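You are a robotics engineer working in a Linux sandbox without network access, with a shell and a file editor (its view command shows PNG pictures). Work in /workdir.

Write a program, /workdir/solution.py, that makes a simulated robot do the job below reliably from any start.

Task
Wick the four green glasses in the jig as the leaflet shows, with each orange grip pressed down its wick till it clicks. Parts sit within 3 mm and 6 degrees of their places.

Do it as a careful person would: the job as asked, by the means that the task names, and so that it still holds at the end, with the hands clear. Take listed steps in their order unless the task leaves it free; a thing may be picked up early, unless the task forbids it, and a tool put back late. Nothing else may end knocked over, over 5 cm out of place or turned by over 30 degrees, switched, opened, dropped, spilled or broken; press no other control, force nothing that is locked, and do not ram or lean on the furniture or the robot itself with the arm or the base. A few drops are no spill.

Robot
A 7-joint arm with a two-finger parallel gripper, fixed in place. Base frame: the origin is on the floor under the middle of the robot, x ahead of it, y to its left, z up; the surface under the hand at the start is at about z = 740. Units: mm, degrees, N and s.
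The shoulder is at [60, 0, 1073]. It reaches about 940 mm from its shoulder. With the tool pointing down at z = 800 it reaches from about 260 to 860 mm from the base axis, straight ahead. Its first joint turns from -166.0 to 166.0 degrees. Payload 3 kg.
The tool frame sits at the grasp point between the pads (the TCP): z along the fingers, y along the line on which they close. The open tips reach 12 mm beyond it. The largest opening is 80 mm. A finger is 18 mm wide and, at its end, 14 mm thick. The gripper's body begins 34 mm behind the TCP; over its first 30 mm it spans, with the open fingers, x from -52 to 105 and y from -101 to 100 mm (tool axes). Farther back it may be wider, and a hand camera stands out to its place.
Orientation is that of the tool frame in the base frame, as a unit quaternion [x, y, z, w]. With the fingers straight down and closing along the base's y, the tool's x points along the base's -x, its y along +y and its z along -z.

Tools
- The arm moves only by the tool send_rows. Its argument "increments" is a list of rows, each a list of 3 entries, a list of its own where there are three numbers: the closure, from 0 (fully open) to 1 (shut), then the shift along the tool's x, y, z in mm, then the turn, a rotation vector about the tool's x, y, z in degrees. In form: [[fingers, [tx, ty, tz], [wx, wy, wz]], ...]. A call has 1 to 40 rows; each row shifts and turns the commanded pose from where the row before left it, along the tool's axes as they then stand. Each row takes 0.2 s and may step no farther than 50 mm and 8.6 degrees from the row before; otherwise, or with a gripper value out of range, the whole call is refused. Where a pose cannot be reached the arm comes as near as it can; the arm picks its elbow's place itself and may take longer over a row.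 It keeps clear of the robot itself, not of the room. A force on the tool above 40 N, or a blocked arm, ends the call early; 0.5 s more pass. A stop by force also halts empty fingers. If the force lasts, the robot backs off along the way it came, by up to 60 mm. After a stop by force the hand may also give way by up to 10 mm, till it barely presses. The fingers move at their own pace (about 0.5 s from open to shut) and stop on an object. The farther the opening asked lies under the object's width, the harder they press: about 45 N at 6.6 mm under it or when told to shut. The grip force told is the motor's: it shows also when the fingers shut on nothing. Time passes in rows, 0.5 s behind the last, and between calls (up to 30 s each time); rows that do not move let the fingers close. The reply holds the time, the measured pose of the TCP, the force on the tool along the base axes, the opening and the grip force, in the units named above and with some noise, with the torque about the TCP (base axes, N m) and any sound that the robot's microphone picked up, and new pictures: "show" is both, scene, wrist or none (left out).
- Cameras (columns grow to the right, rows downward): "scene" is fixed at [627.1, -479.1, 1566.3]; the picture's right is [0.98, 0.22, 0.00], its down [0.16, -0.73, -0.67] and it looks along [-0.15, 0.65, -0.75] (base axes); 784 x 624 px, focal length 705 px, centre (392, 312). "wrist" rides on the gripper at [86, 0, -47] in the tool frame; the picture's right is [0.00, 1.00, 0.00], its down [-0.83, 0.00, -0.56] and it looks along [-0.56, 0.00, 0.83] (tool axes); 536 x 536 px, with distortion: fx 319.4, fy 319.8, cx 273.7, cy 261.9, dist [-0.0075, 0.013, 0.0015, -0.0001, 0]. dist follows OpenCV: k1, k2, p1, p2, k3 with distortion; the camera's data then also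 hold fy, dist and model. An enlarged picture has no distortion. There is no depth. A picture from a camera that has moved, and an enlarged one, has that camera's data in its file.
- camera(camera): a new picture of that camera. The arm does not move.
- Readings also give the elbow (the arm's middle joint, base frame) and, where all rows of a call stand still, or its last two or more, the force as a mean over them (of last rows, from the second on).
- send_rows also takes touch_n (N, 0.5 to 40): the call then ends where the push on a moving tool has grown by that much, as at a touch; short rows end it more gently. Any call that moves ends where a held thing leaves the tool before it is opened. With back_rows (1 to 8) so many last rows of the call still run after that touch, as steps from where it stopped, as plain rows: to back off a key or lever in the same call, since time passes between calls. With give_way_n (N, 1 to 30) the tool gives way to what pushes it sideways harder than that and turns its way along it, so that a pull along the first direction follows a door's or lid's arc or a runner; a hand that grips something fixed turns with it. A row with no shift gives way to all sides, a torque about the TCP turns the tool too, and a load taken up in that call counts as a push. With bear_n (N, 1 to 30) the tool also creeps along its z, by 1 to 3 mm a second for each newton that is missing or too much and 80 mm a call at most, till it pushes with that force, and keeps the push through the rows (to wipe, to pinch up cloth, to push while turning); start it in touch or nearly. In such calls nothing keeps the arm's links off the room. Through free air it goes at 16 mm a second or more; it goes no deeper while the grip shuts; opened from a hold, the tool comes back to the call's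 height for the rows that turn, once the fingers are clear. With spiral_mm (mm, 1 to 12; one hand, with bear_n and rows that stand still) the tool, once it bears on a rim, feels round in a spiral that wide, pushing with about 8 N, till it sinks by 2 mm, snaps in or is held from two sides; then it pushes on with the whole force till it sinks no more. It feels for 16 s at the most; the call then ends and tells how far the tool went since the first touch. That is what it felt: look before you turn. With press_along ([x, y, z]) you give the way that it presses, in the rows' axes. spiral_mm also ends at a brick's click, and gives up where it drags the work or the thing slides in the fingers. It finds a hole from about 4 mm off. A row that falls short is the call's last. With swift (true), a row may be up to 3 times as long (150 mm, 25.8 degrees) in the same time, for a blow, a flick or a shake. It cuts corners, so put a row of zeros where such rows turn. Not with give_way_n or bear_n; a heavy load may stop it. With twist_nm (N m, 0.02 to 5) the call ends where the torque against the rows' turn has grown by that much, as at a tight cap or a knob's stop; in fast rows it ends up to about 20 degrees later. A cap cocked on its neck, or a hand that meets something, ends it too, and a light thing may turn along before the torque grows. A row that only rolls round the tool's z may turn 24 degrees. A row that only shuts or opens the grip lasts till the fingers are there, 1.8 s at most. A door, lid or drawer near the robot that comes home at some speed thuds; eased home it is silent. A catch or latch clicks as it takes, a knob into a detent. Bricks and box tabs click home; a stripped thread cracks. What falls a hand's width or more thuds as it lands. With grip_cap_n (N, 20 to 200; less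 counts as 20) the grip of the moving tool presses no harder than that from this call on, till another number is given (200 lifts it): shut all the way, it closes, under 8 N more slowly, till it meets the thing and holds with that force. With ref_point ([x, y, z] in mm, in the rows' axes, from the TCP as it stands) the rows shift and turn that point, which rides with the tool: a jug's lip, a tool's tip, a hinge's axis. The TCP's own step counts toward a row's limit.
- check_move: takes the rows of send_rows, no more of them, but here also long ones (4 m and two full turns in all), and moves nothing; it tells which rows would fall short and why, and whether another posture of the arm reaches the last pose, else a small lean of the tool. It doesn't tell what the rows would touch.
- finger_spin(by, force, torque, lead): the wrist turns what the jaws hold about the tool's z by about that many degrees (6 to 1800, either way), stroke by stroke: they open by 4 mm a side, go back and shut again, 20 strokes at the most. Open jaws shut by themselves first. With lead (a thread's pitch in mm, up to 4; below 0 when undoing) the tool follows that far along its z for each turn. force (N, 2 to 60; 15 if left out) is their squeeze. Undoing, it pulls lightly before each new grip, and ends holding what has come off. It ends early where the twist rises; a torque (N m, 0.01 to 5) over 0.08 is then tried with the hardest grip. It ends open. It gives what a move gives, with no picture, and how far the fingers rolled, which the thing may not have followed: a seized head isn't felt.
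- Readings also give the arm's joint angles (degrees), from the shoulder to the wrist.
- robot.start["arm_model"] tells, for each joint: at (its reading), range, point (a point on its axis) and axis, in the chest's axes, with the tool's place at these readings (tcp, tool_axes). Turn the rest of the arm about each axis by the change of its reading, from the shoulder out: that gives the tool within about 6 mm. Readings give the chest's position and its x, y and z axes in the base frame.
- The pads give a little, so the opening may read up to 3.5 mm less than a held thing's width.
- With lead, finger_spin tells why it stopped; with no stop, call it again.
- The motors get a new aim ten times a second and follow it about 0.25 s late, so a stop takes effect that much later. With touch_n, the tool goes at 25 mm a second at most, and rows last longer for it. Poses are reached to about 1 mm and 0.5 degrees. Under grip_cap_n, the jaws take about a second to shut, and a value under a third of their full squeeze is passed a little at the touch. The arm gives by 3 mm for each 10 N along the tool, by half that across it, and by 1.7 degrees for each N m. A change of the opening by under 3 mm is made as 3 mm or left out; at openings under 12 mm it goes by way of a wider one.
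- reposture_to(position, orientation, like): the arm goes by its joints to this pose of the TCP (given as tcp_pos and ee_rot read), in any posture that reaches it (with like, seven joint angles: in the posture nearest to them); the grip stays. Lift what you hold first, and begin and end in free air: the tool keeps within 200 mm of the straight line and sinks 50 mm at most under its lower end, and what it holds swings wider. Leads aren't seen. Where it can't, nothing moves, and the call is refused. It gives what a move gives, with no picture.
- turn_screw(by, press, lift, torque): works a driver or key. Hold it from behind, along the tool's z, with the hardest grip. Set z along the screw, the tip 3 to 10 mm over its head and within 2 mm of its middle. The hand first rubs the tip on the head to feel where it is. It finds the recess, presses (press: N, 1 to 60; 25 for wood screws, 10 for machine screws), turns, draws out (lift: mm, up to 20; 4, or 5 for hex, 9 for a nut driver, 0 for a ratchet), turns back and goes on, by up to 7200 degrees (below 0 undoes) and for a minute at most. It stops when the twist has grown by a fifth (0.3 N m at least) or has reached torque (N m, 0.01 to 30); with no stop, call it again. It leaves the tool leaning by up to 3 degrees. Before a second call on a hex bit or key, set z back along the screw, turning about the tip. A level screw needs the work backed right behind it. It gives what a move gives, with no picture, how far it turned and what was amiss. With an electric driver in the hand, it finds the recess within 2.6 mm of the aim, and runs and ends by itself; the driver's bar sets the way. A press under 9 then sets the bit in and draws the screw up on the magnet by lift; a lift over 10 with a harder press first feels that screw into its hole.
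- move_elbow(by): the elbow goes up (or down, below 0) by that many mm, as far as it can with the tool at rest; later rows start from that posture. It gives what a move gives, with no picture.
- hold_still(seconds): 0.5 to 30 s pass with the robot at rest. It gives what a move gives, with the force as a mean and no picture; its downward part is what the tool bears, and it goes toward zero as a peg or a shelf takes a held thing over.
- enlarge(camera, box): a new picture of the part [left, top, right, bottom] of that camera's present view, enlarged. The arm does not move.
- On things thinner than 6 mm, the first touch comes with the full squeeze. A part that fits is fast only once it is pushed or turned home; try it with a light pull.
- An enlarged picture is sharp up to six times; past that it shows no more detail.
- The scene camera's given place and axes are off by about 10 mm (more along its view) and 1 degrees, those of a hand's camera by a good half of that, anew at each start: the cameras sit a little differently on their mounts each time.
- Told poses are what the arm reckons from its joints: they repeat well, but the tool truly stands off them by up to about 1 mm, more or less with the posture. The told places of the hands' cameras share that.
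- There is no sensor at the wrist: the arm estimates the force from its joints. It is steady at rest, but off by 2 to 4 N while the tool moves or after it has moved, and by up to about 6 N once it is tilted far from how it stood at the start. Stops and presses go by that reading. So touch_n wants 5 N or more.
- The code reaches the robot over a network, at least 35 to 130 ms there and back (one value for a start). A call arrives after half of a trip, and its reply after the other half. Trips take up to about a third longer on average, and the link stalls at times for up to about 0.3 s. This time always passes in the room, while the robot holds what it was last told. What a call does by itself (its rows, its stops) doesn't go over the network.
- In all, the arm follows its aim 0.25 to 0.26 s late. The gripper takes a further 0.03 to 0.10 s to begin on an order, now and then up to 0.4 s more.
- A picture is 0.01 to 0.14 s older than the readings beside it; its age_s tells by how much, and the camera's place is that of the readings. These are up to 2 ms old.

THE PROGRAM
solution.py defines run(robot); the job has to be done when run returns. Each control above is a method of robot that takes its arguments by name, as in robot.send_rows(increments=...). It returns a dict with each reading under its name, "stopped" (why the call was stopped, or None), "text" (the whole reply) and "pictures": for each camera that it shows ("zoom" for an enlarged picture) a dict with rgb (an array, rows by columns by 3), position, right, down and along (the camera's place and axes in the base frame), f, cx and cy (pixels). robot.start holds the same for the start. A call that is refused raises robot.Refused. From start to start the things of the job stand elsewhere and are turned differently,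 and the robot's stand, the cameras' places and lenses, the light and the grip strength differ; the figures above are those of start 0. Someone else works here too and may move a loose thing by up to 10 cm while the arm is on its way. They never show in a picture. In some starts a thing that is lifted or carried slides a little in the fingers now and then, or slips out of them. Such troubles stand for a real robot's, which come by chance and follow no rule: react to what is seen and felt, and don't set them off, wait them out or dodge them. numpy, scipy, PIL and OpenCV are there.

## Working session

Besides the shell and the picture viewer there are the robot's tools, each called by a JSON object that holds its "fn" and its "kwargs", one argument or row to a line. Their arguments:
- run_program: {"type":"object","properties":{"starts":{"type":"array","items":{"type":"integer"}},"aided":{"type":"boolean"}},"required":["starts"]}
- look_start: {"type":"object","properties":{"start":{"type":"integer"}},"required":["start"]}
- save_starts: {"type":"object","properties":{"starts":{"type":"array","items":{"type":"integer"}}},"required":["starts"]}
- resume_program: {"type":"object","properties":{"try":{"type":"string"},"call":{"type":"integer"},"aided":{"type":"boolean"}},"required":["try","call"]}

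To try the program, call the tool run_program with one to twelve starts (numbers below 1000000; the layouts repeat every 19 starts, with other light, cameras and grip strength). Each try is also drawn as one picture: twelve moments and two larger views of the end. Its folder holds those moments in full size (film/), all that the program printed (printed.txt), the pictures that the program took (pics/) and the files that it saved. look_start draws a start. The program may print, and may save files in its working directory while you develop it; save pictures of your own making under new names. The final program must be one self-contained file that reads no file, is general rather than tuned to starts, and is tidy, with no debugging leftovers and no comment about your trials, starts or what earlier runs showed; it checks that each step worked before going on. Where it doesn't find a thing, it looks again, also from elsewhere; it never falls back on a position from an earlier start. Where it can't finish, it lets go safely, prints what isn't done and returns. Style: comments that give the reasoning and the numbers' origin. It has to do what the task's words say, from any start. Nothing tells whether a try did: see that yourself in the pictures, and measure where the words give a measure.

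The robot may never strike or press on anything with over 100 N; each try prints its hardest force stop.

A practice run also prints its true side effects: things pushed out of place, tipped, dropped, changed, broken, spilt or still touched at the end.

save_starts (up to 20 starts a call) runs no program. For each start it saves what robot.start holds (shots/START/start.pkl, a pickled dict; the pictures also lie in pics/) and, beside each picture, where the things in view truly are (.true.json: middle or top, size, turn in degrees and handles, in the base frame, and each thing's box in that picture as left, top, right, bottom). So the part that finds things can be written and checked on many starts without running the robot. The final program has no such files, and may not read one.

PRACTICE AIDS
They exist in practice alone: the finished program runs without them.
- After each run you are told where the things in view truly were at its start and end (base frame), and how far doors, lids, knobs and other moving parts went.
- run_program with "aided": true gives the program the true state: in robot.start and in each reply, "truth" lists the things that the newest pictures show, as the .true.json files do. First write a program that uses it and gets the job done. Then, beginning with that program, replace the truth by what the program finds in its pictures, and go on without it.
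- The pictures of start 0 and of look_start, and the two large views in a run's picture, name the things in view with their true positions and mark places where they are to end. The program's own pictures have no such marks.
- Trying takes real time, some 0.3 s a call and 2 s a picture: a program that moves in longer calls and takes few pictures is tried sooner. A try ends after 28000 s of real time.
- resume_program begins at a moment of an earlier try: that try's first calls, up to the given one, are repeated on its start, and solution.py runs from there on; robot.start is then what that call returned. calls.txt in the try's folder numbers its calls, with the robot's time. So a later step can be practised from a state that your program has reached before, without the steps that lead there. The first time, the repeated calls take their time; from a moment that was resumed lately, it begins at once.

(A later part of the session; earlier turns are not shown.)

View /tmp/m0.png

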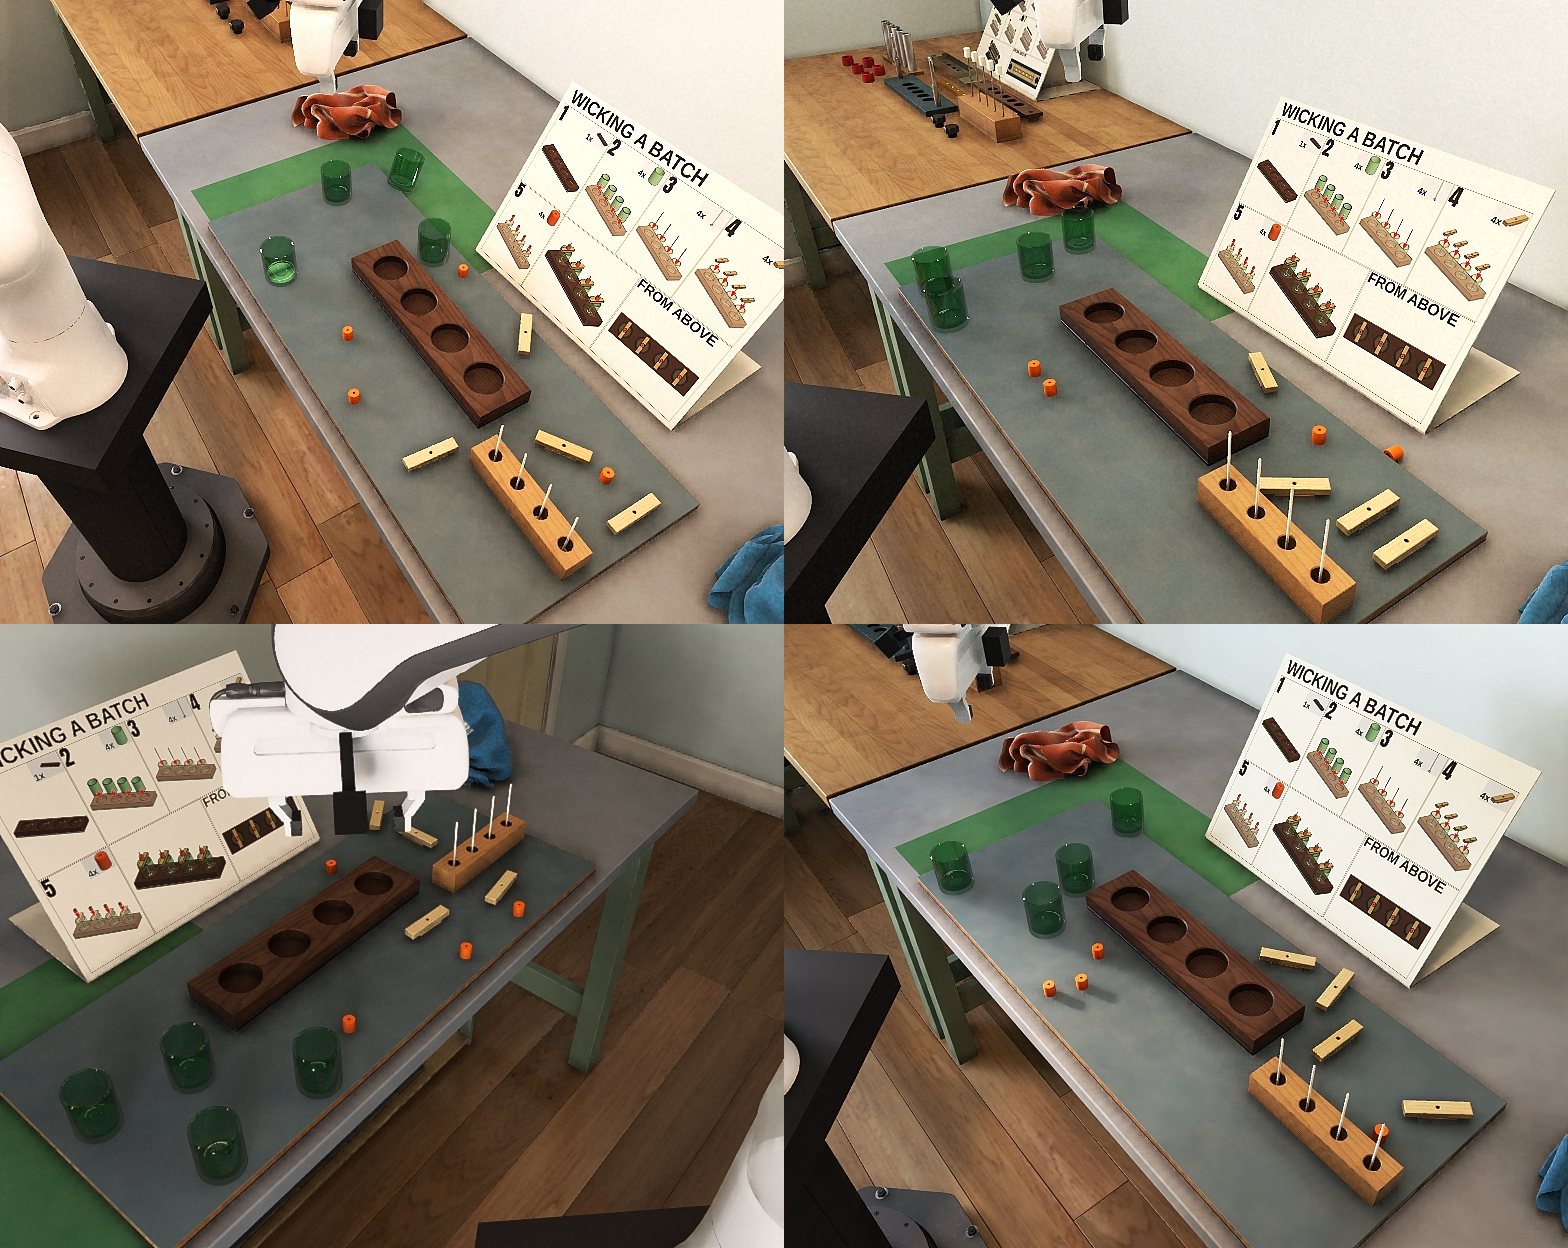

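View /tmp/m1.png

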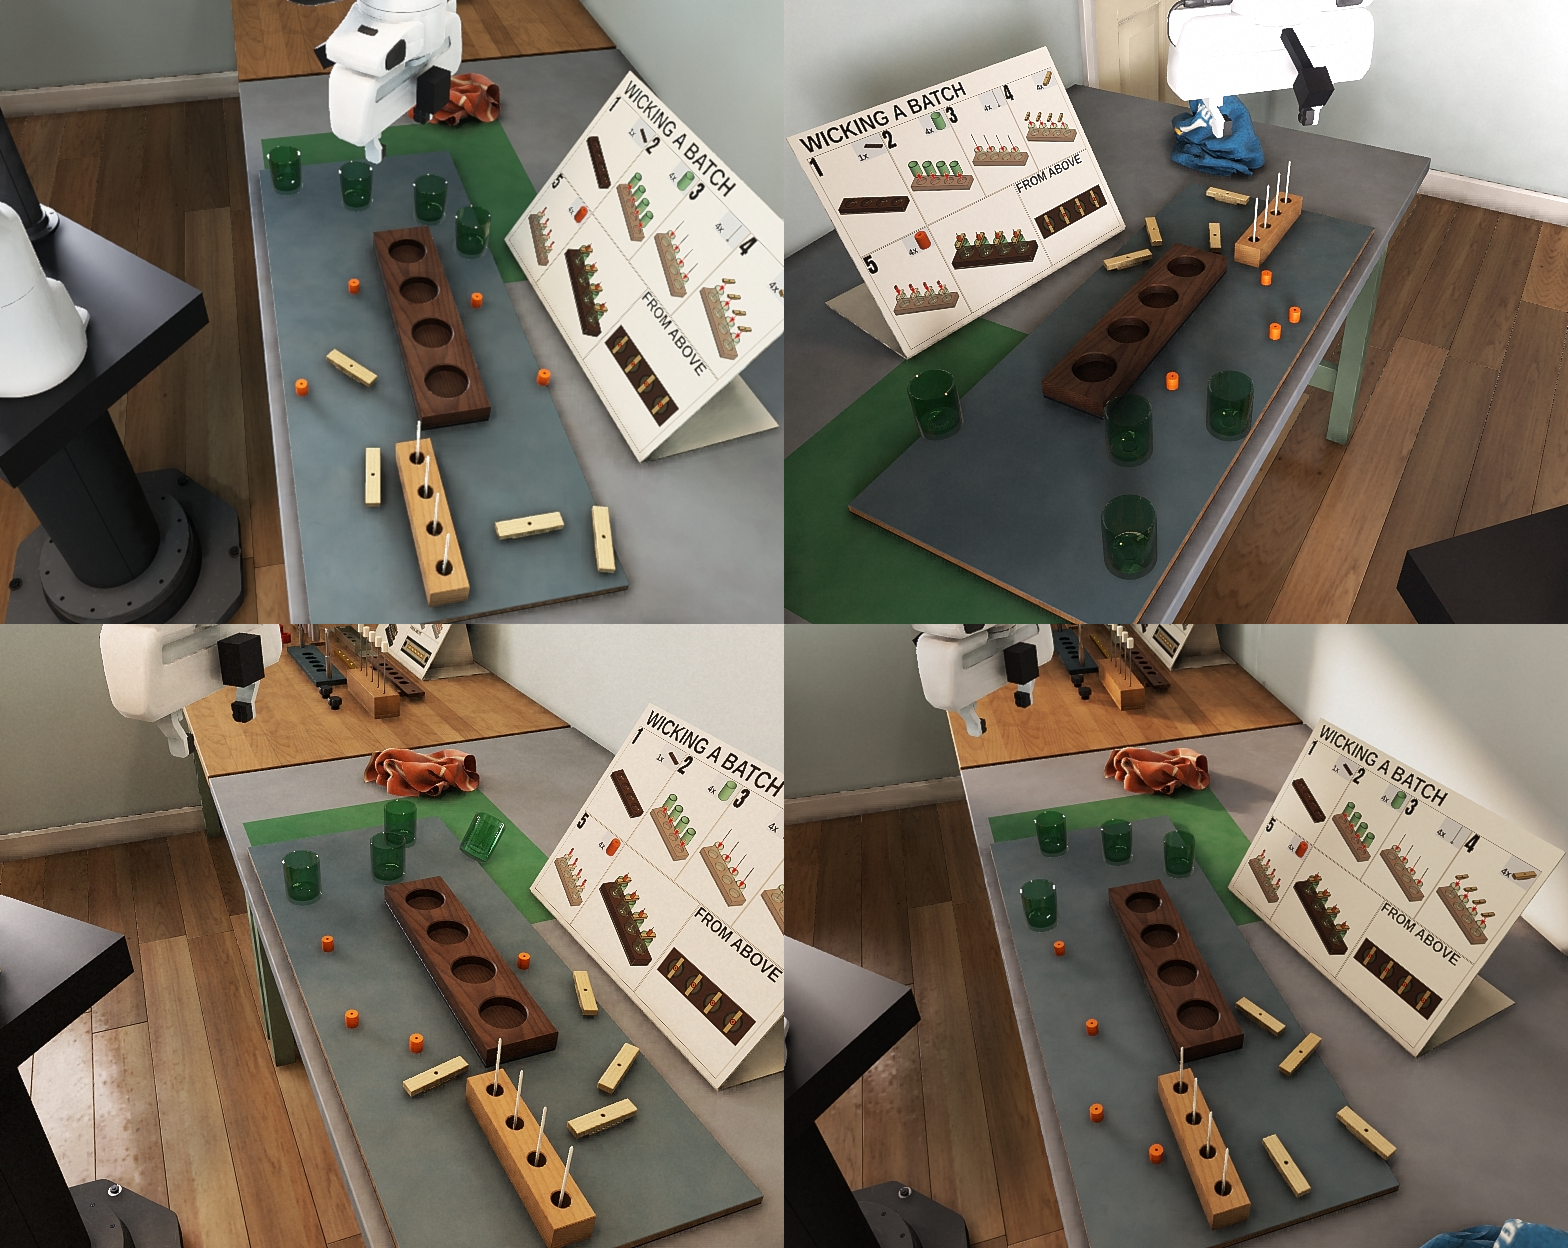

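View /tmp/m2.png

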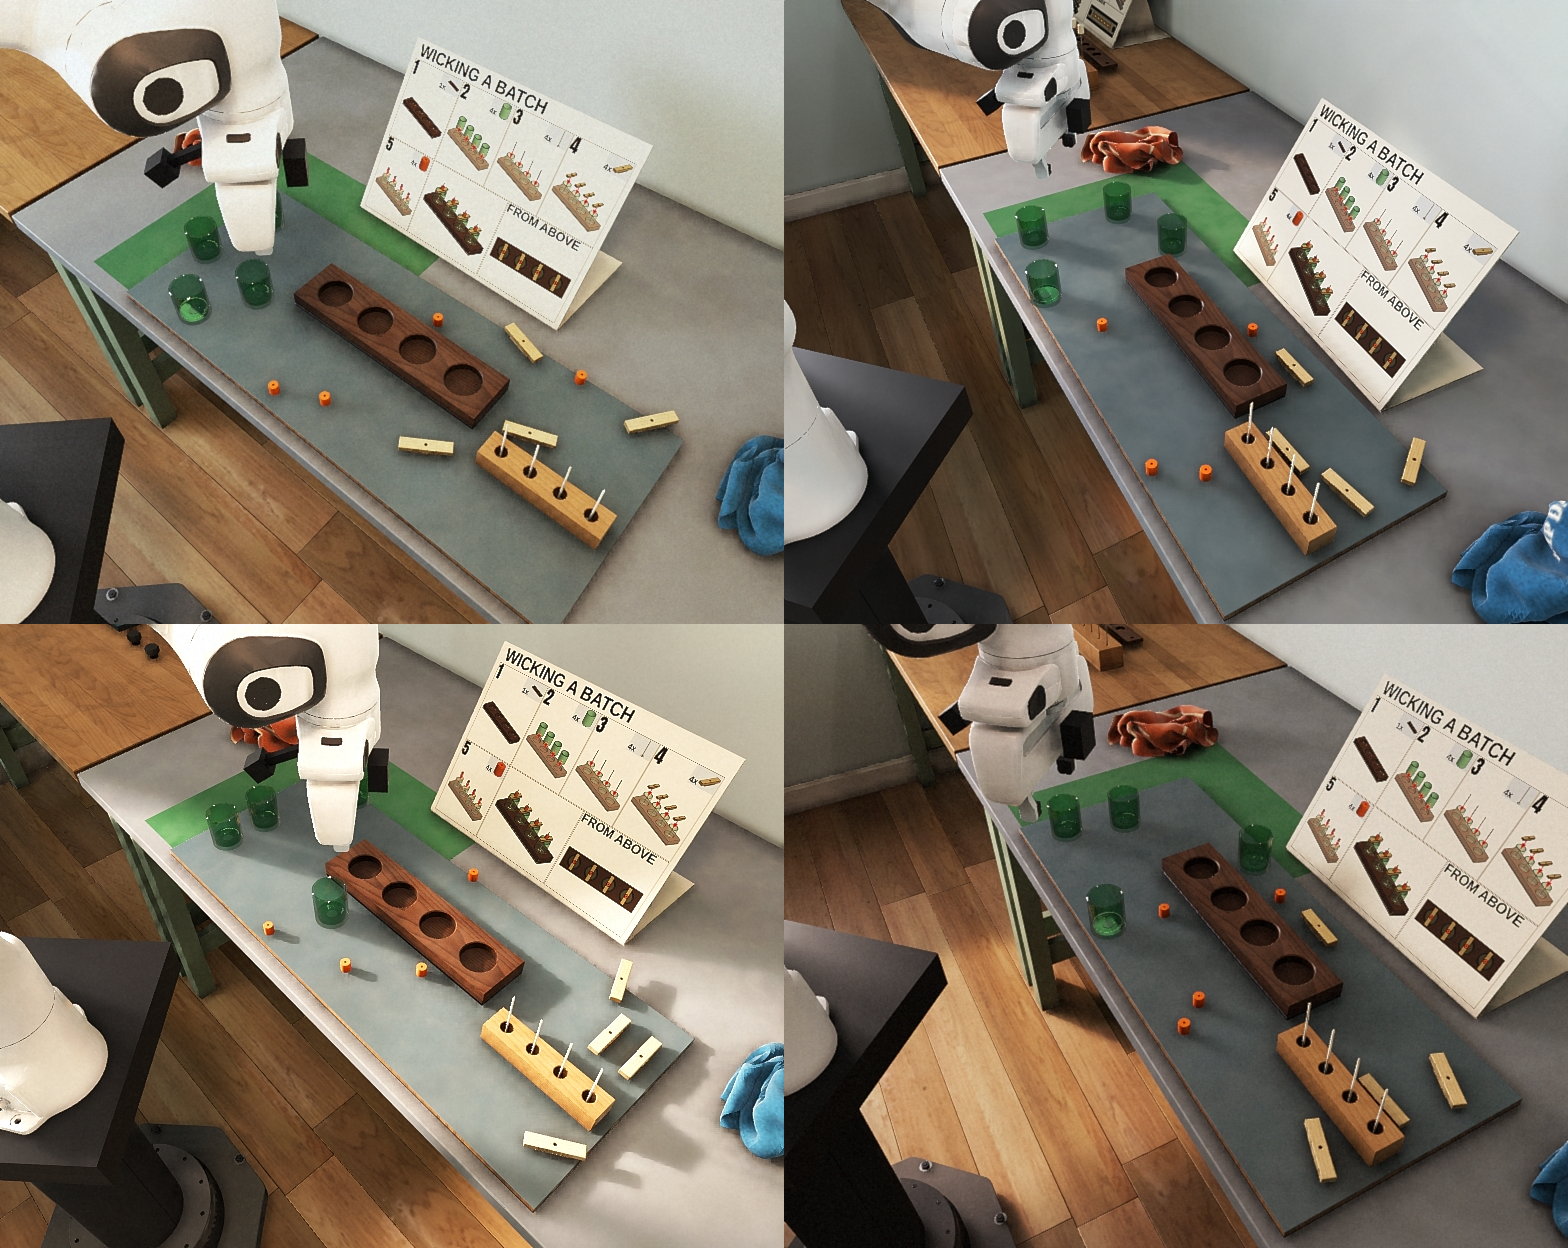

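View /tmp/m3.png

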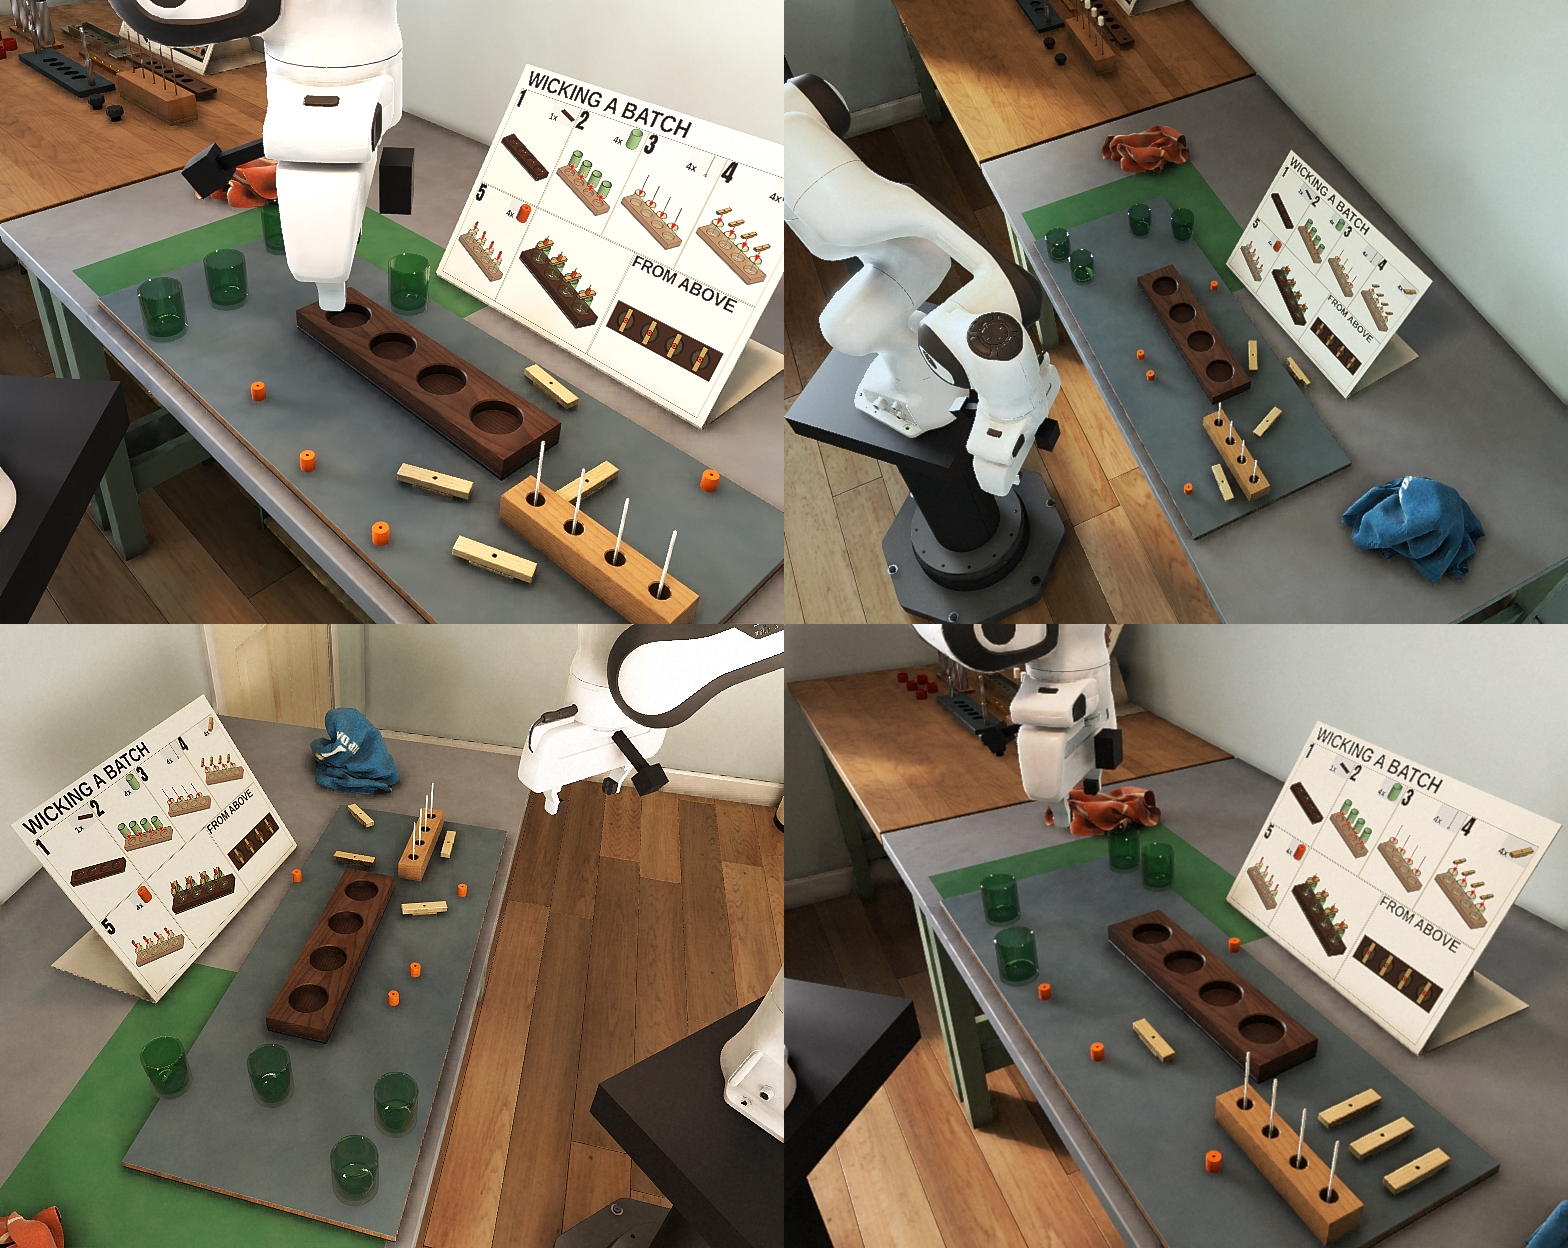

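View /tmp/m4.png

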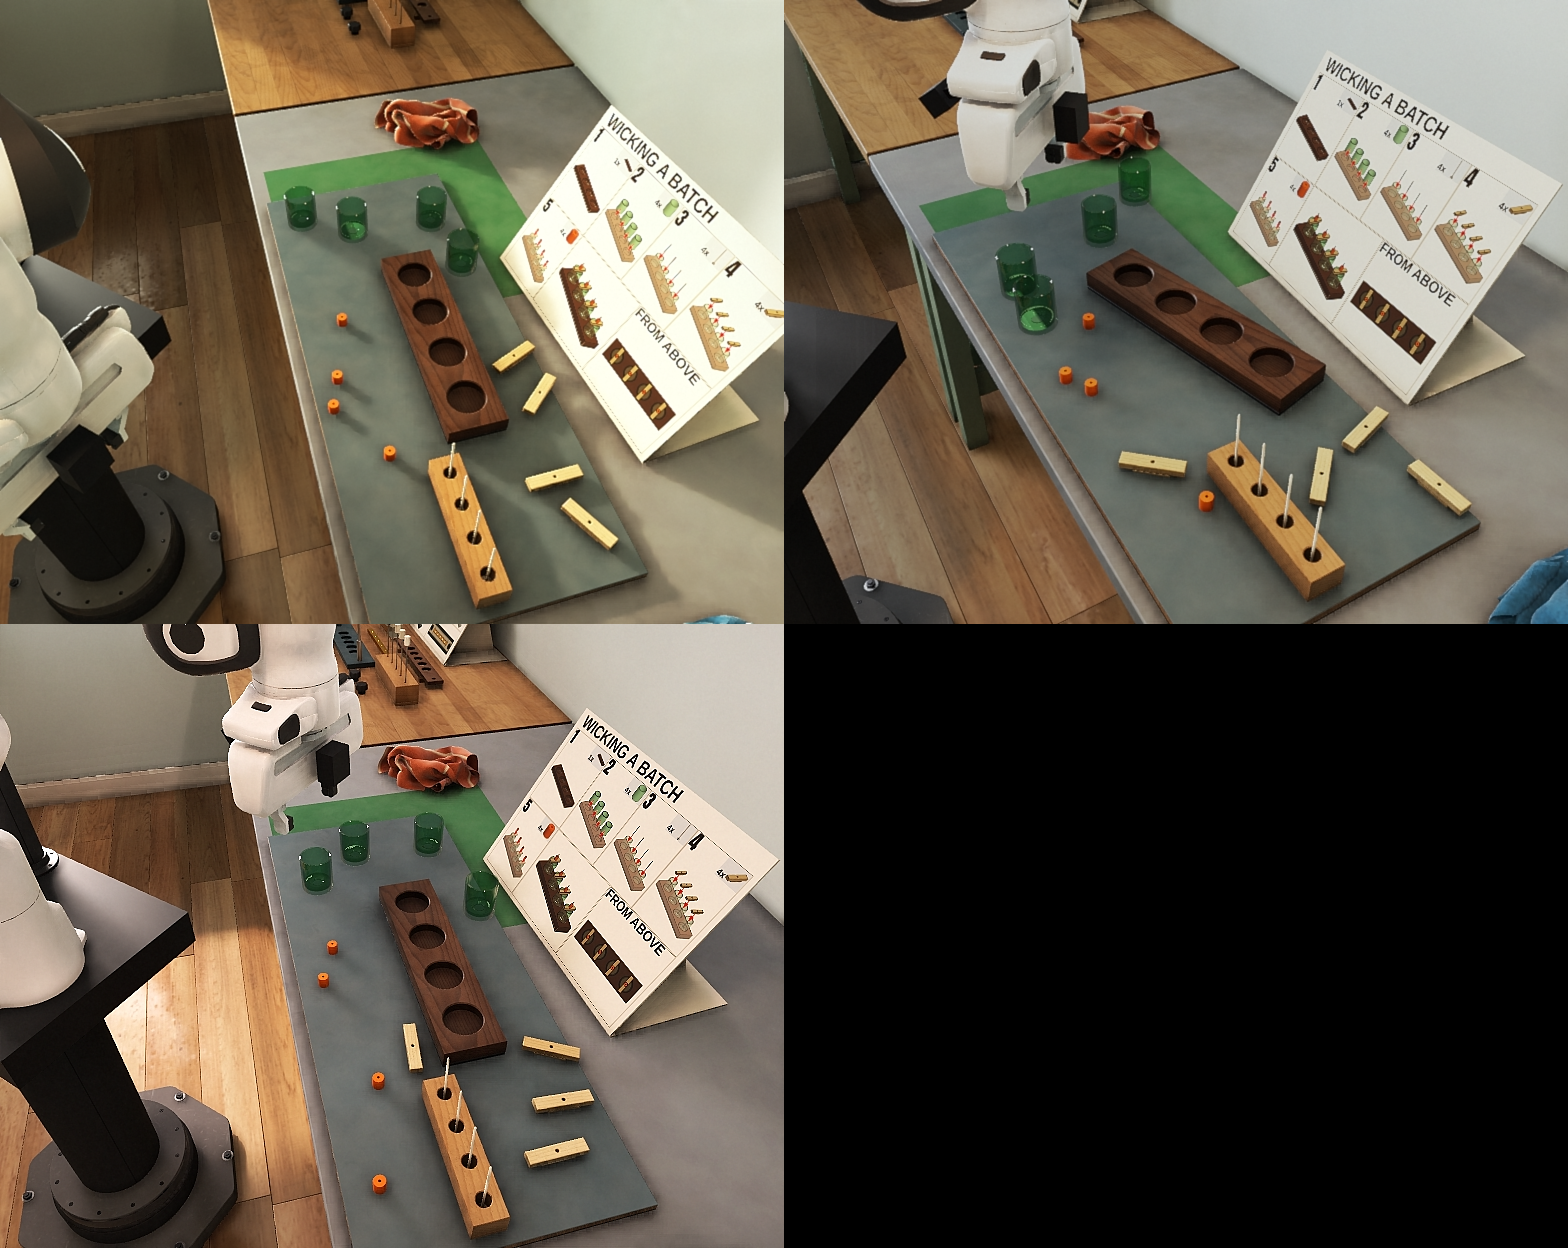

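```bash
cd /workdir; cat > devlib.py <<'EOF'
import numpy as np, cv2, pickle
from scipy.spatial.transform import Rotation as Rot
R0=np.diag([-1.,1,-1])
def down(yaw,pitch=0,roll=0):
    return Rot.from_euler('z',yaw,degrees=True).as_matrix()@R0@Rot.from_euler('YX',[pitch,roll],degrees=True).as_matrix()
class A:
    def __init__(s,robot):
        s.r=robot; s.last=robot.start; s.g=0; s.log=[]
    def pose(s):
        return np.array(s.last['tcp_pos'],float),Rot.from_quat(s.last['ee_rot']).as_matrix()
    def rec(s,tag,r):
        s.log.append((tag,r))
        if 'tcp_pos' in r: s.last=r
        return r
    def go(s,p,R=None,step=40,show=None,hold=0,**k):
        p0,Ra=s.pose()
        if R is None: R=Ra
        rv=Rot.from_matrix(Ra.T@R).as_rotvec(degrees=True)
        n=int(max(np.ceil(np.linalg.norm(p-p0)/step),np.ceil(np.linalg.norm(rv)/8),1))
        rows=[];Rc=Ra
        for i in range(n):
            rows.append([s.g,list(map(float,Rc.T@(p-p0)/n)),list(map(float,rv/n))])
            Rc=Rc@Rot.from_rotvec(rv/n,degrees=True).as_matrix()
        rows+=[[s.g,[0,0,0],[0,0,0]]]*hold
        if show: k['show']=show
        r=s.rec('go',s.r.send_rows(increments=rows,**k))
        p1,R1=s.pose()
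        print('go',np.round(p,1),'err',np.round(p1-p,2),np.round(Rot.from_matrix(R.T@R1).as_rotvec(degrees=True),2),r['stopped'],r['ft_force'],r['joint angles'],'t',r['t'])
        return r
    def grip(s,g,**k):
        s.g=g
        r=s.rec('grip',s.r.send_rows(increments=[[g,[0,0,0],[0,0,0]]],**k))
        print('grip',g,r['gripper_width'],r['gripper_force'],r['ft_force'],r['stopped'])
        return r
    def cam(s,tag,c='wrist'):
        r=s.r.camera(camera=c); s.log.append((tag,dict(r,pose=(s.last['tcp_pos'],s.last['ee_rot'])))); return r['pictures'][c]
    def zoom(s,tag,pic,P,half,c='wrist'):
        d=np.array(P)-pic['position']
        u=pic['cx']+pic['f']*(d@pic['right'])/(d@pic['along']); v=pic['cy']+pic['f']*(d@pic['down'])/(d@pic['along'])
        H,W=pic['rgb'].shape[:2]
        u=np.clip(u,half,W-half); v=np.clip(v,half,H-half)
        r=s.r.enlarge(camera=c,box=[int(u-half),int(v-half),int(u-half)+2*half,int(v-half)+2*half]); s.log.append((tag,dict(r,pose=(s.last['tcp_pos'],s.last['ee_rot'])))); return r['pictures']['zoom']
    def save(s,name):
        pickle.dump(s.log,open(name,'wb'))
EOF
cat > solution.py <<'EOF'
import sys,os
print(os.getcwd(), os.listdir('.'))
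EOF
cat devlib.py >> solution.py
cat >> solution.py <<'EOF'
def run(robot):
    a=A(robot)
    print({k:v for k,v in robot.start['pictures']['wrist'].items() if k!='rgb'})
    # bar
    a.go(np.array([577,-14,950.]),down(0))
    print(a.last['text'])
    a.go(np.array([577,-14,950.]),down(0))
    a.go(np.array([577,-14,950.]),down(0),hold=2)
    a.go(np.array([560,-34,880.]),down(40))
    p=a.cam('bar'); print(a.log[-1][1]['text'], a.log[-1][1].keys())
    z=a.zoom('bar',p,[577,-14,760],90); print({k:v for k,v in z.items() if k!='rgb'})
    a.zoom('wick',p,[657,-9,845],45)
    a.go(np.array([457,49,880.]),down(40))
    a.go(np.array([457,49,790.]),down(40))
    p=a.cam('grip')
    a.zoom('grip',p,[457,49,760],45)
    s=a.cam('scene','scene')
    a.zoom('hand',s,[457,49,860],130,'scene')
    a.go(np.array([457,49,900.]),down(40))
    a.go(np.array([281,248,900.]),down(40))
    a.go(np.array([281,248,850.]),down(40))
    p=a.cam('glass')
    a.zoom('glass',p,[281,248,790],110)
    a.go(np.array([281,248,900.]),down(40))
    a.go(np.array([537,195,900.]),down(45))
    p=a.cam('jig')
    a.zoom('jig',p,[565,167,780],70)
    a.go(np.array([416,529,920.]),down(45))
    p=a.cam('tilted')
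    a.zoom('tilted',p,[416,529,777],90)
    a.save('log.pkl')
EOF
```

```text
(no output)
```

{"fn": "run_program", "kwargs": {
  "starts": [0],
  "aided": true
}}

```text
start 0: the program ran to its end; ended at 21 s after 25 calls; force stops 0; side effects: none; picture: runs/003_start0/film.png
truly, at the start (base frame, mm): wicking jig middle [537.0, 195.0, 766.0], turned -45.0 degrees; candle glass middle [505.0, 349.0, 783.0], turned -133.0 degrees; candle glass middle [310.0, 456.0, 783.0], turned 20.0 degrees; candle glass middle [281.0, 248.0, 783.0], turned 116.0 degrees; candle glass middle [416.0, 529.0, 777.0], turned 14.0 degrees; waxed wick middle [657.0, -9.0, 805.0], turned -45.0 degrees; waxed wick middle [688.0, -40.0, 805.0], turned -45.0 degrees; waxed wick middle [719.0, -71.0, 805.0], turned -45.0 degrees; waxed wick middle [750.0, -103.0, 805.0], turned -45.0 degrees; centring bar middle [740.0, 37.0, 759.0], turned 167.0 degrees; centring bar middle [670.0, 215.0, 759.0], turned 93.0 degrees; centring bar middle [577.0, -14.0, 759.0], turned -140.0 degrees; centring bar middle [830.0, -34.0, 759.0], turned 45.0 degrees; wick grip middle [559.0, 322.0, 760.0], turned 178.0 degrees; wick grip middle [457.0, 49.0, 760.0], turned 111.0 degrees; wick grip middle [418.0, 153.0, 760.0], turned 14.0 degrees
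truly, at the end (base frame, mm): wicking jig middle [537.0, 195.0, 766.0], turned -45.0 degrees; candle glass middle [505.0, 349.0, 783.0], turned -133.0 degrees; candle glass middle [310.0, 456.0, 783.0], turned 20.0 degrees; candle glass middle [281.0, 248.0, 783.0], turned 116.0 degrees; candle glass middle [416.0, 529.0, 777.0], turned 14.0 degrees; waxed wick middle [657.0, -9.0, 805.0], turned -45.0 degrees; waxed wick middle [688.0, -40.0, 805.0], turned -45.0 degrees; waxed wick middle [719.0, -71.0, 805.0], turned -45.0 degrees; waxed wick middle [750.0, -103.0, 805.0], turned -45.0 degrees; centring bar middle [740.0, 37.0, 759.0], turned 167.0 degrees; centring bar middle [670.0, 215.0, 759.0], turned 93.0 degrees; centring bar middle [577.0, -14.0, 759.0], turned -140.0 degrees; centring bar middle [830.0, -34.0, 759.0], turned 45.0 degrees; wick grip middle [559.0, 322.0, 760.0], turned 178.0 degrees; wick grip middle [457.0, 49.0, 760.0], turned 111.0 degrees; wick grip middle [418.0, 153.0, 760.0], turned 14.0 degrees
 array([ 0.5631,  0.001 , -0.8264]), 'f': 319.4, 'cx': 273.7, 'cy': 261.9, 'fy': 319.8, 'dist': array([-0.0075,  0.013 ,  0.0015, -0.0001,  0.    ]), 'model': 'radial', 'age_s': 0.038}
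go [577. -14. 950.] err [ 0.2  0.7 -0.8] [ 0.   -0.11  0.11] None [-1.3, 0.9, -0.5] [23.1, 5.0, -24.6, 132.5, 3.0, 42.9, -3.6] t 3.5
t: 3.5
tcp_pos: [577.2, -13.3, 949.2]
ee_rot: [0.001, 1.0, 0.0, 0.001]
ft_force: [-1.3, 0.9, -0.5]
torque: [-0.13, -0.33, 0.21]
gripper_width: 80.0
gripper_force: 0.1
joint angles: [23.1, 5.0, -24.6, 132.5, 3.0, 42.9, -3.6]
elbow: [168.0, 9.0, 1381.0]
joints allow a turn about the tool's z of: [120.0, -200.0]
chest position: [0.0, 0.1, 1073.1]
chest axes: [[1.0, 0.0, 0.0], [0.0, 1.0, 0.0], [0.0, 0.0, 1.0]]
go [577. -14. 950.] err [ 0.5 -0.4  0.2] [ 0.   -0.11  0.11] None [-0.9, 0.2, -1.0] [23.0, 4.9, -24.6, 132.4, 3.0, 43.1, -3.7] t 5.1
go [577. -14. 950.] err [-0.3 -0.3  0.5] [ 0.11  0.34 -0.34] None [-0.1, 0.7, -0.5] [23.0, 5.0, -24.6, 132.3, 2.9, 43.5, -3.9] t 6.3
go [560. -34. 880.] err [ 0.8  0.6 -0.4] [ 0.    0.   -0.13] None [-0.1, 0.5, -1.9] [16.9, 11.5, -20.1, 137.1, 7.3, 32.3, -49.1] t 7.8
taken dict_keys(['stopped', 'text', 'taken', 'truth', 'pictures', 'pose'])
{'position': array([494.1, -88.2, 926.5]), 'right': array([-0.6418,  0.7669,  0.0011]), 'down': array([0.6344, 0.5301, 0.5626]), 'along': array([ 0.4308,  0.3618, -0.8267]), 'f': 949.2, 'cx': 252.0, 'cy': 282.9, 'age_s': 0.018}
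go [457.  49. 880.] err [-1.4  0.  -0.1] [ 0.15 -0.07  0.23] None [-0.5, 0.8, -0.8] [23.2, -3.4, -16.5, 156.6, -2.5, 26.4, -30.9] t 9.5
go [457.  49. 790.] err [0.5 0.5 0.5] [0.   0.   0.23] None [-0.6, 1.3, -0.8] [23.9, 15.0, -13.0, 154.2, 16.6, 11.7, -44.8] t 10.7
go [457.  49. 900.] err [ 0.7 -1.  -0.6] [-0.43 -0.16 -0.35] None [-0.8, 1.8, -1.0] [27.7, -6.8, -21.7, 155.9, -4.1, 30.5, -30.6] t 12.3
go [281. 248. 900.] err [-0.5  0.3 -0.7] [ 0.62 -0.02  0.12] None [-0.2, 0.5, -1.1] [44.5, -17.8, 4.8, 168.0, 1.7, 29.9, 7.6] t 14.3
go [281. 248. 850.] err [-0.1  0.1  0. ] [-0.33  0.24  0.01] None [-0.6, 1.1, -0.3] [44.5, -6.4, 4.3, 168.2, 2.7, 18.5, 6.2] t 15.2
go [281. 248. 900.] err [-0.2  0.2 -0.7] [-0.07 -0.15  0.01] None [-0.2, 0.6, -2.2] [44.5, -17.8, 4.6, 168.2, 3.0, 29.5, 6.3] t 16.4
go [537. 195. 900.] err [0.6 0.5 0.2] [-0.15  0.06  0.08] None [-1.6, 1.4, -1.4] [30.3, 10.1, -7.9, 134.0, 2.6, 36.2, -24.5] t 18.4
go [416. 529. 920.] err [-1.4  1.  -0.5] [ 0.11  0.04 -0.18] None [-0.5, 0.2, -1.4] [55.0, 25.3, 1.4, 106.9, -0.9, 47.9, 11.7] t 20.9
```

```bash
cd /workdir; head -c 600 runs/003_start0/printed.txt; ls runs/003_start0 runs/003_start0/pics; cat > mont.py <<'EOF'
import sys,cv2,numpy as np
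def mont(fs,out,cols=3,size=520):
    ims=[]
    for f in fs:
        im=cv2.imread(f) if isinstance(f,str) else f
        s=size/max(im.shape[:2]); im=cv2.resize(im,None,fx=s,fy=s,interpolation=cv2.INTER_AREA if s<1 else cv2.INTER_CUBIC)
        c=np.zeros((size,size,3),np.uint8); c[:im.shape[0],:im.shape[1]]=im[:size,:size]
        if isinstance(f,str): cv2.putText(c,f.split('/')[-1][:-4],(4,14),0,.45,(0,255,255),1)
        ims.append(c)
    while len(ims)%cols: ims.append(np.zeros_like(ims[0]))
    cv2.imwrite(out,np.vstack([np.hstack(ims[i:i+cols]) for i in range(0,len(ims),cols)]))
if __name__=='__main__':
    mont(sys.argv[3:],'/tmp/m.png',int(sys.argv[1]),int(sys.argv[2]))
EOF
python3 mont.py 3 520 $(ls runs/003_start0/pics/*.png | tail -n +3 | grep -v scene | head -12)
```

```text
/workdir/runs/003_start0 ['.link', 'solution.py', 'printed.txt', 'pics']
{'position': array([ 292.4,  304.3, 1147.1]), 'right': array([0.0012, 1.    , 0.002 ]), 'down': array([ 0.8264, -0.0021,  0.5631]), 'along': array([ 0.5631,  0.001 , -0.8264]), 'f': 319.4, 'cx': 273.7, 'cy': 261.9, 'fy': 319.8, 'dist': array([-0.0075,  0.013 ,  0.0015, -0.0001,  0.    ]), 'model': 'radial', 'age_s': 0.038}
go [577. -14. 950.] err [ 0.2  0.7 -0.8] [ 0.   -0.11  0.11] None [-1.3, 0.9, -0.5] [23.1, 5.0, -24.6, 132.5, 3.0, 42.9, -3.6] t 3.5
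t: 3.5
tcp_pos: [577.2, -13.3, 949.2]
ee_rot: [0.001, 1.0, 0.0, 0.001runs/003_start0:
calls.txt
film
film.png
log.pkl
pics
printed.txt
solution.py

runs/003_start0/pics:
000_scene.json
000_scene.png
000_wrist.json
000_wrist.png
006_wrist.json
006_wrist.png
007_zoom.json
007_zoom.png
008_zoom.json
008_zoom.png
012_wrist.json
012_wrist.png
013_zoom.json
013_zoom.png
014_scene.json
014_scene.png
015_zoom.json
015_zoom.png
019_wrist.json
019_wrist.png
020_zoom.json
020_zoom.png
024_wrist.json
024_wrist.png
025_zoom.json
025_zoom.png
027_wrist.json
027_wrist.png
028_zoom.json
028_zoom.png
```

View /tmp/m.png

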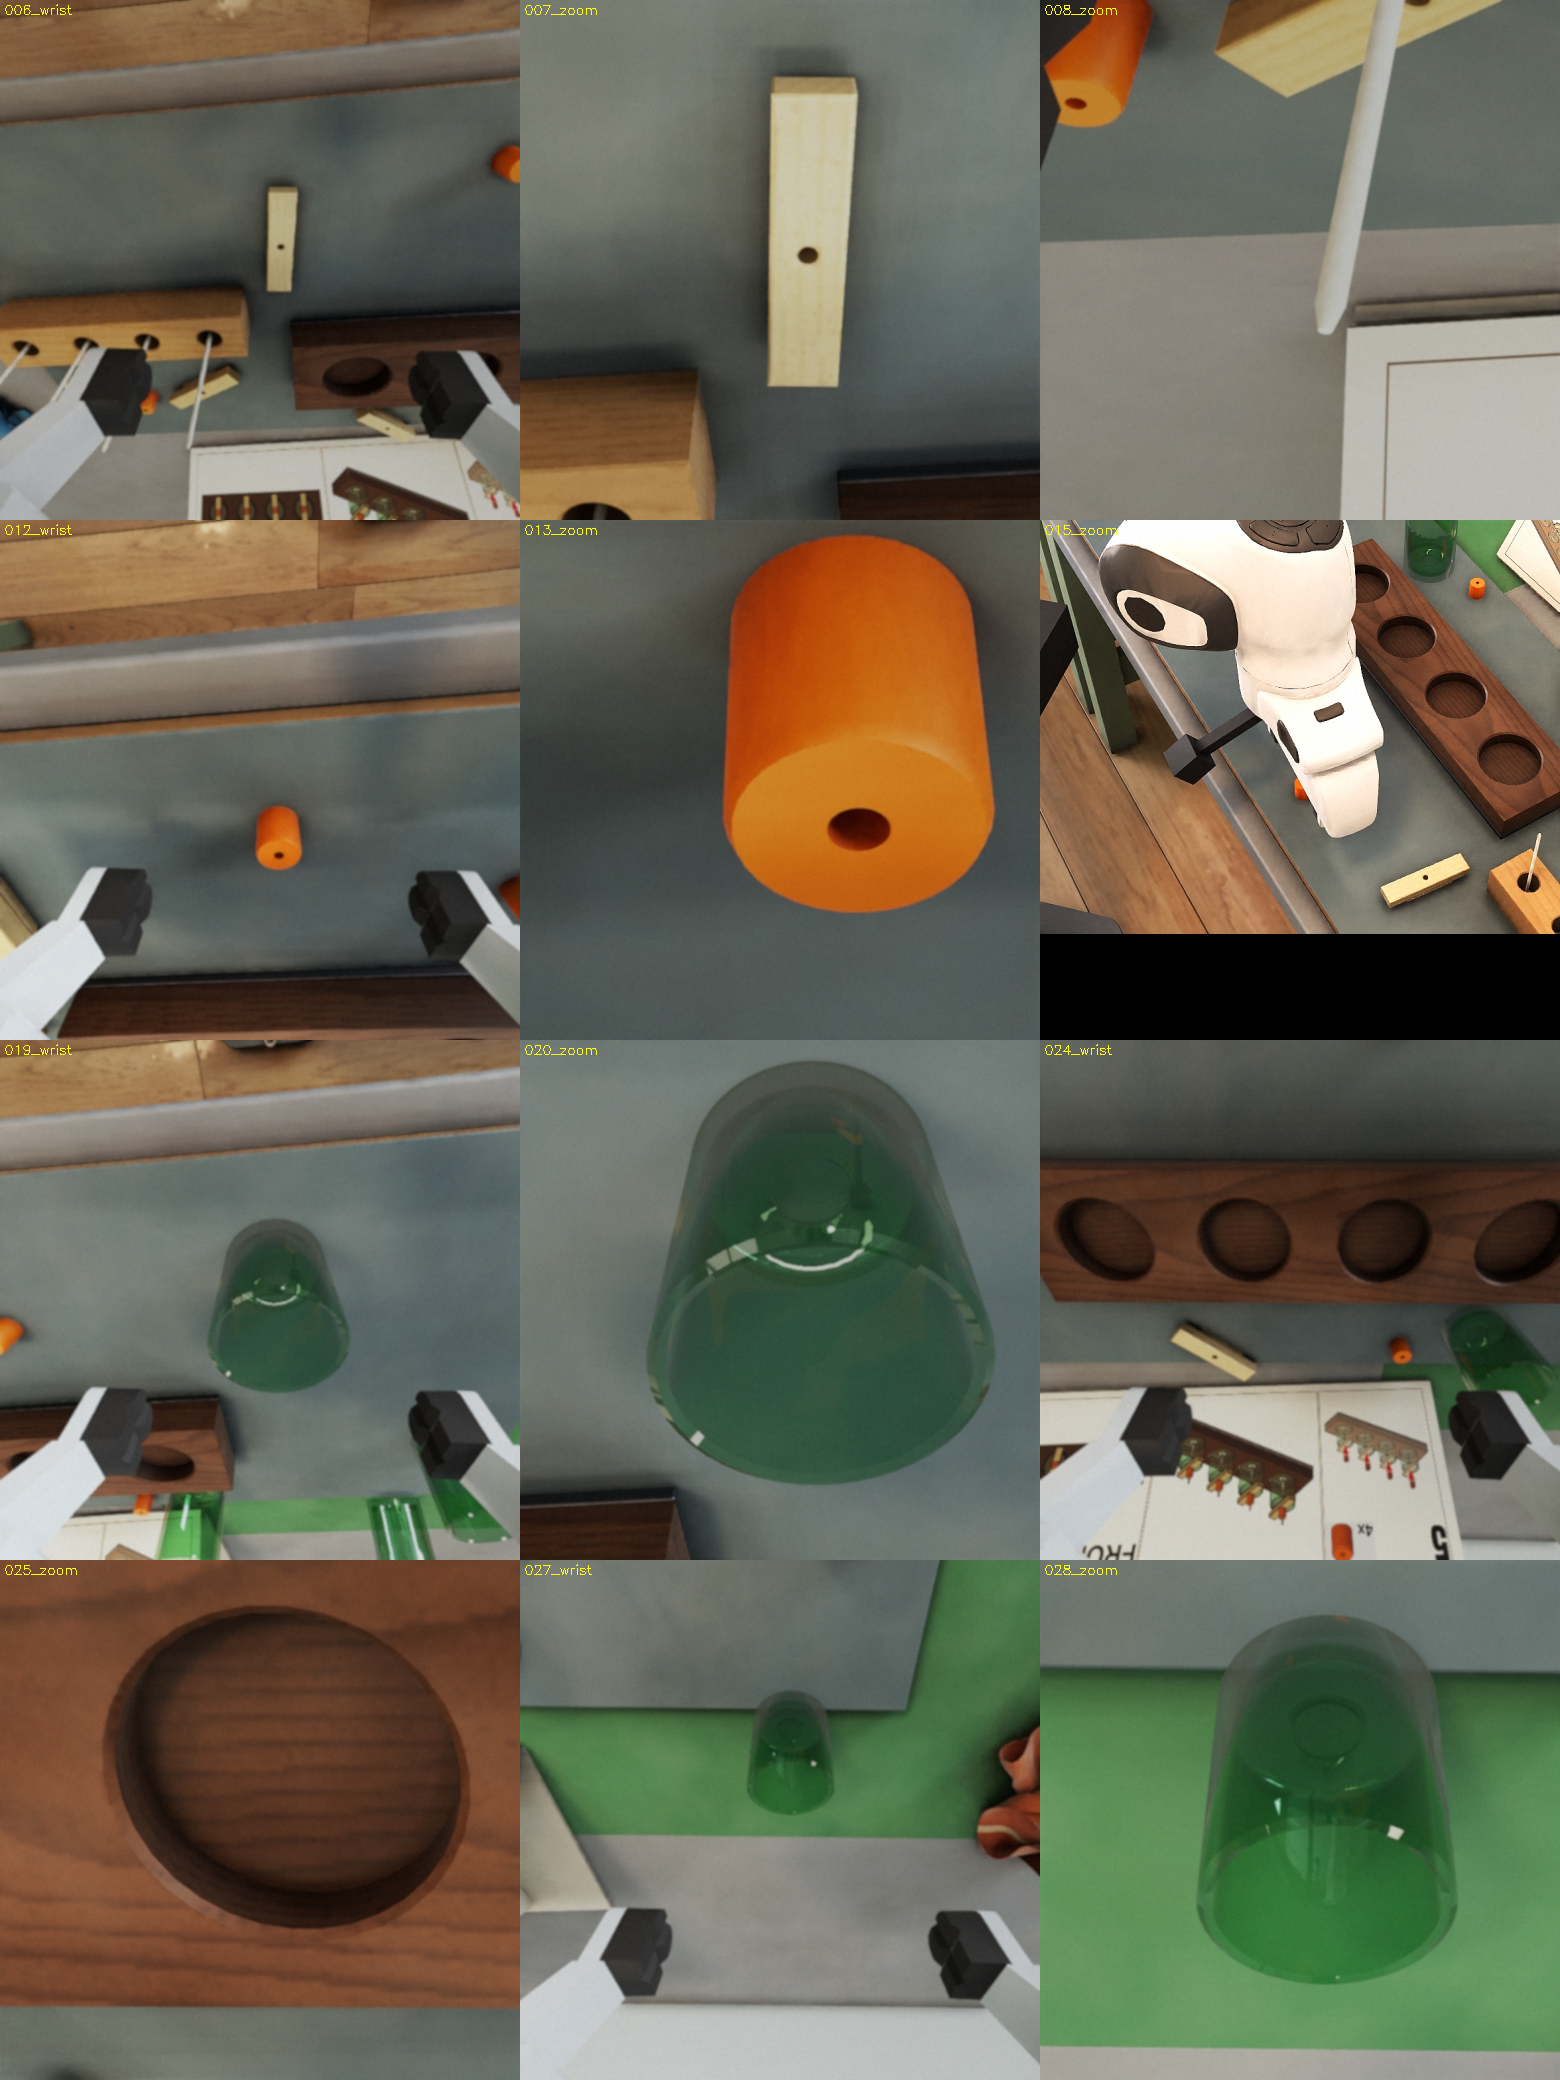

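```bash
cd /workdir; cp devlib.py solution.py
cat >> solution.py <<'EOF'
def run(robot):
    a=A(robot)
    a.go(np.array([537,195,950.]),down(45))
    def raw(tag,rows,**k):
        p0,Ra=a.pose()
        r=a.rec(tag,robot.send_rows(increments=rows,**k))
        p1,Rb=a.pose()
        print(tag,np.round(np.sum([x[1] for x in rows],0),2),'moved',np.round(Ra.T@(p1-p0),2),np.round(Rot.from_matrix(Ra.T@Rb).as_rotvec(degrees=True),2),'pos',r['tcp_pos'],r['ft_force'],r['t'])
    Z=[0,[0,0,0],[0,0,0]]
    for i in range(4): raw('zero',[Z])
    for i in range(2): raw('zero5',[Z]*5)
    for i in range(2):
        r=a.rec('hs',robot.hold_still(seconds=1)); print('hold',r['tcp_pos'],r['ee_rot'],r['ft_force'])
    for i in range(6): raw('x',[[0,[0.2,0,0],[0,0,0]]])
    for i in range(6): raw('y',[[0,[0,0.4,0],[0,0,0]]])
    for i in range(6): raw('z',[[0,[0,0,1],[0,0,0]]])
    for i in range(4): raw('z5',[[0,[0,0,1],[0,0,0]]]*5)
    for i in range(4): raw('z5t',[[0,[0,0,-1],[0,0,0]]]*5,touch_n=6)
    for i in range(4):
        raw('big',[[0,[30,0,0],[0,0,0]]])
        raw('big',[[0,[-30,0,0],[0,0,0]]])
    for i in range(3):
        raw('bigz',[[0,[0,0,20],[0,0,0]]]+[Z]*3)
        raw('bigz',[[0,[0,0,-20],[0,0,0]]]+[Z]*3)
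EOF
```

```text
(no output)
```

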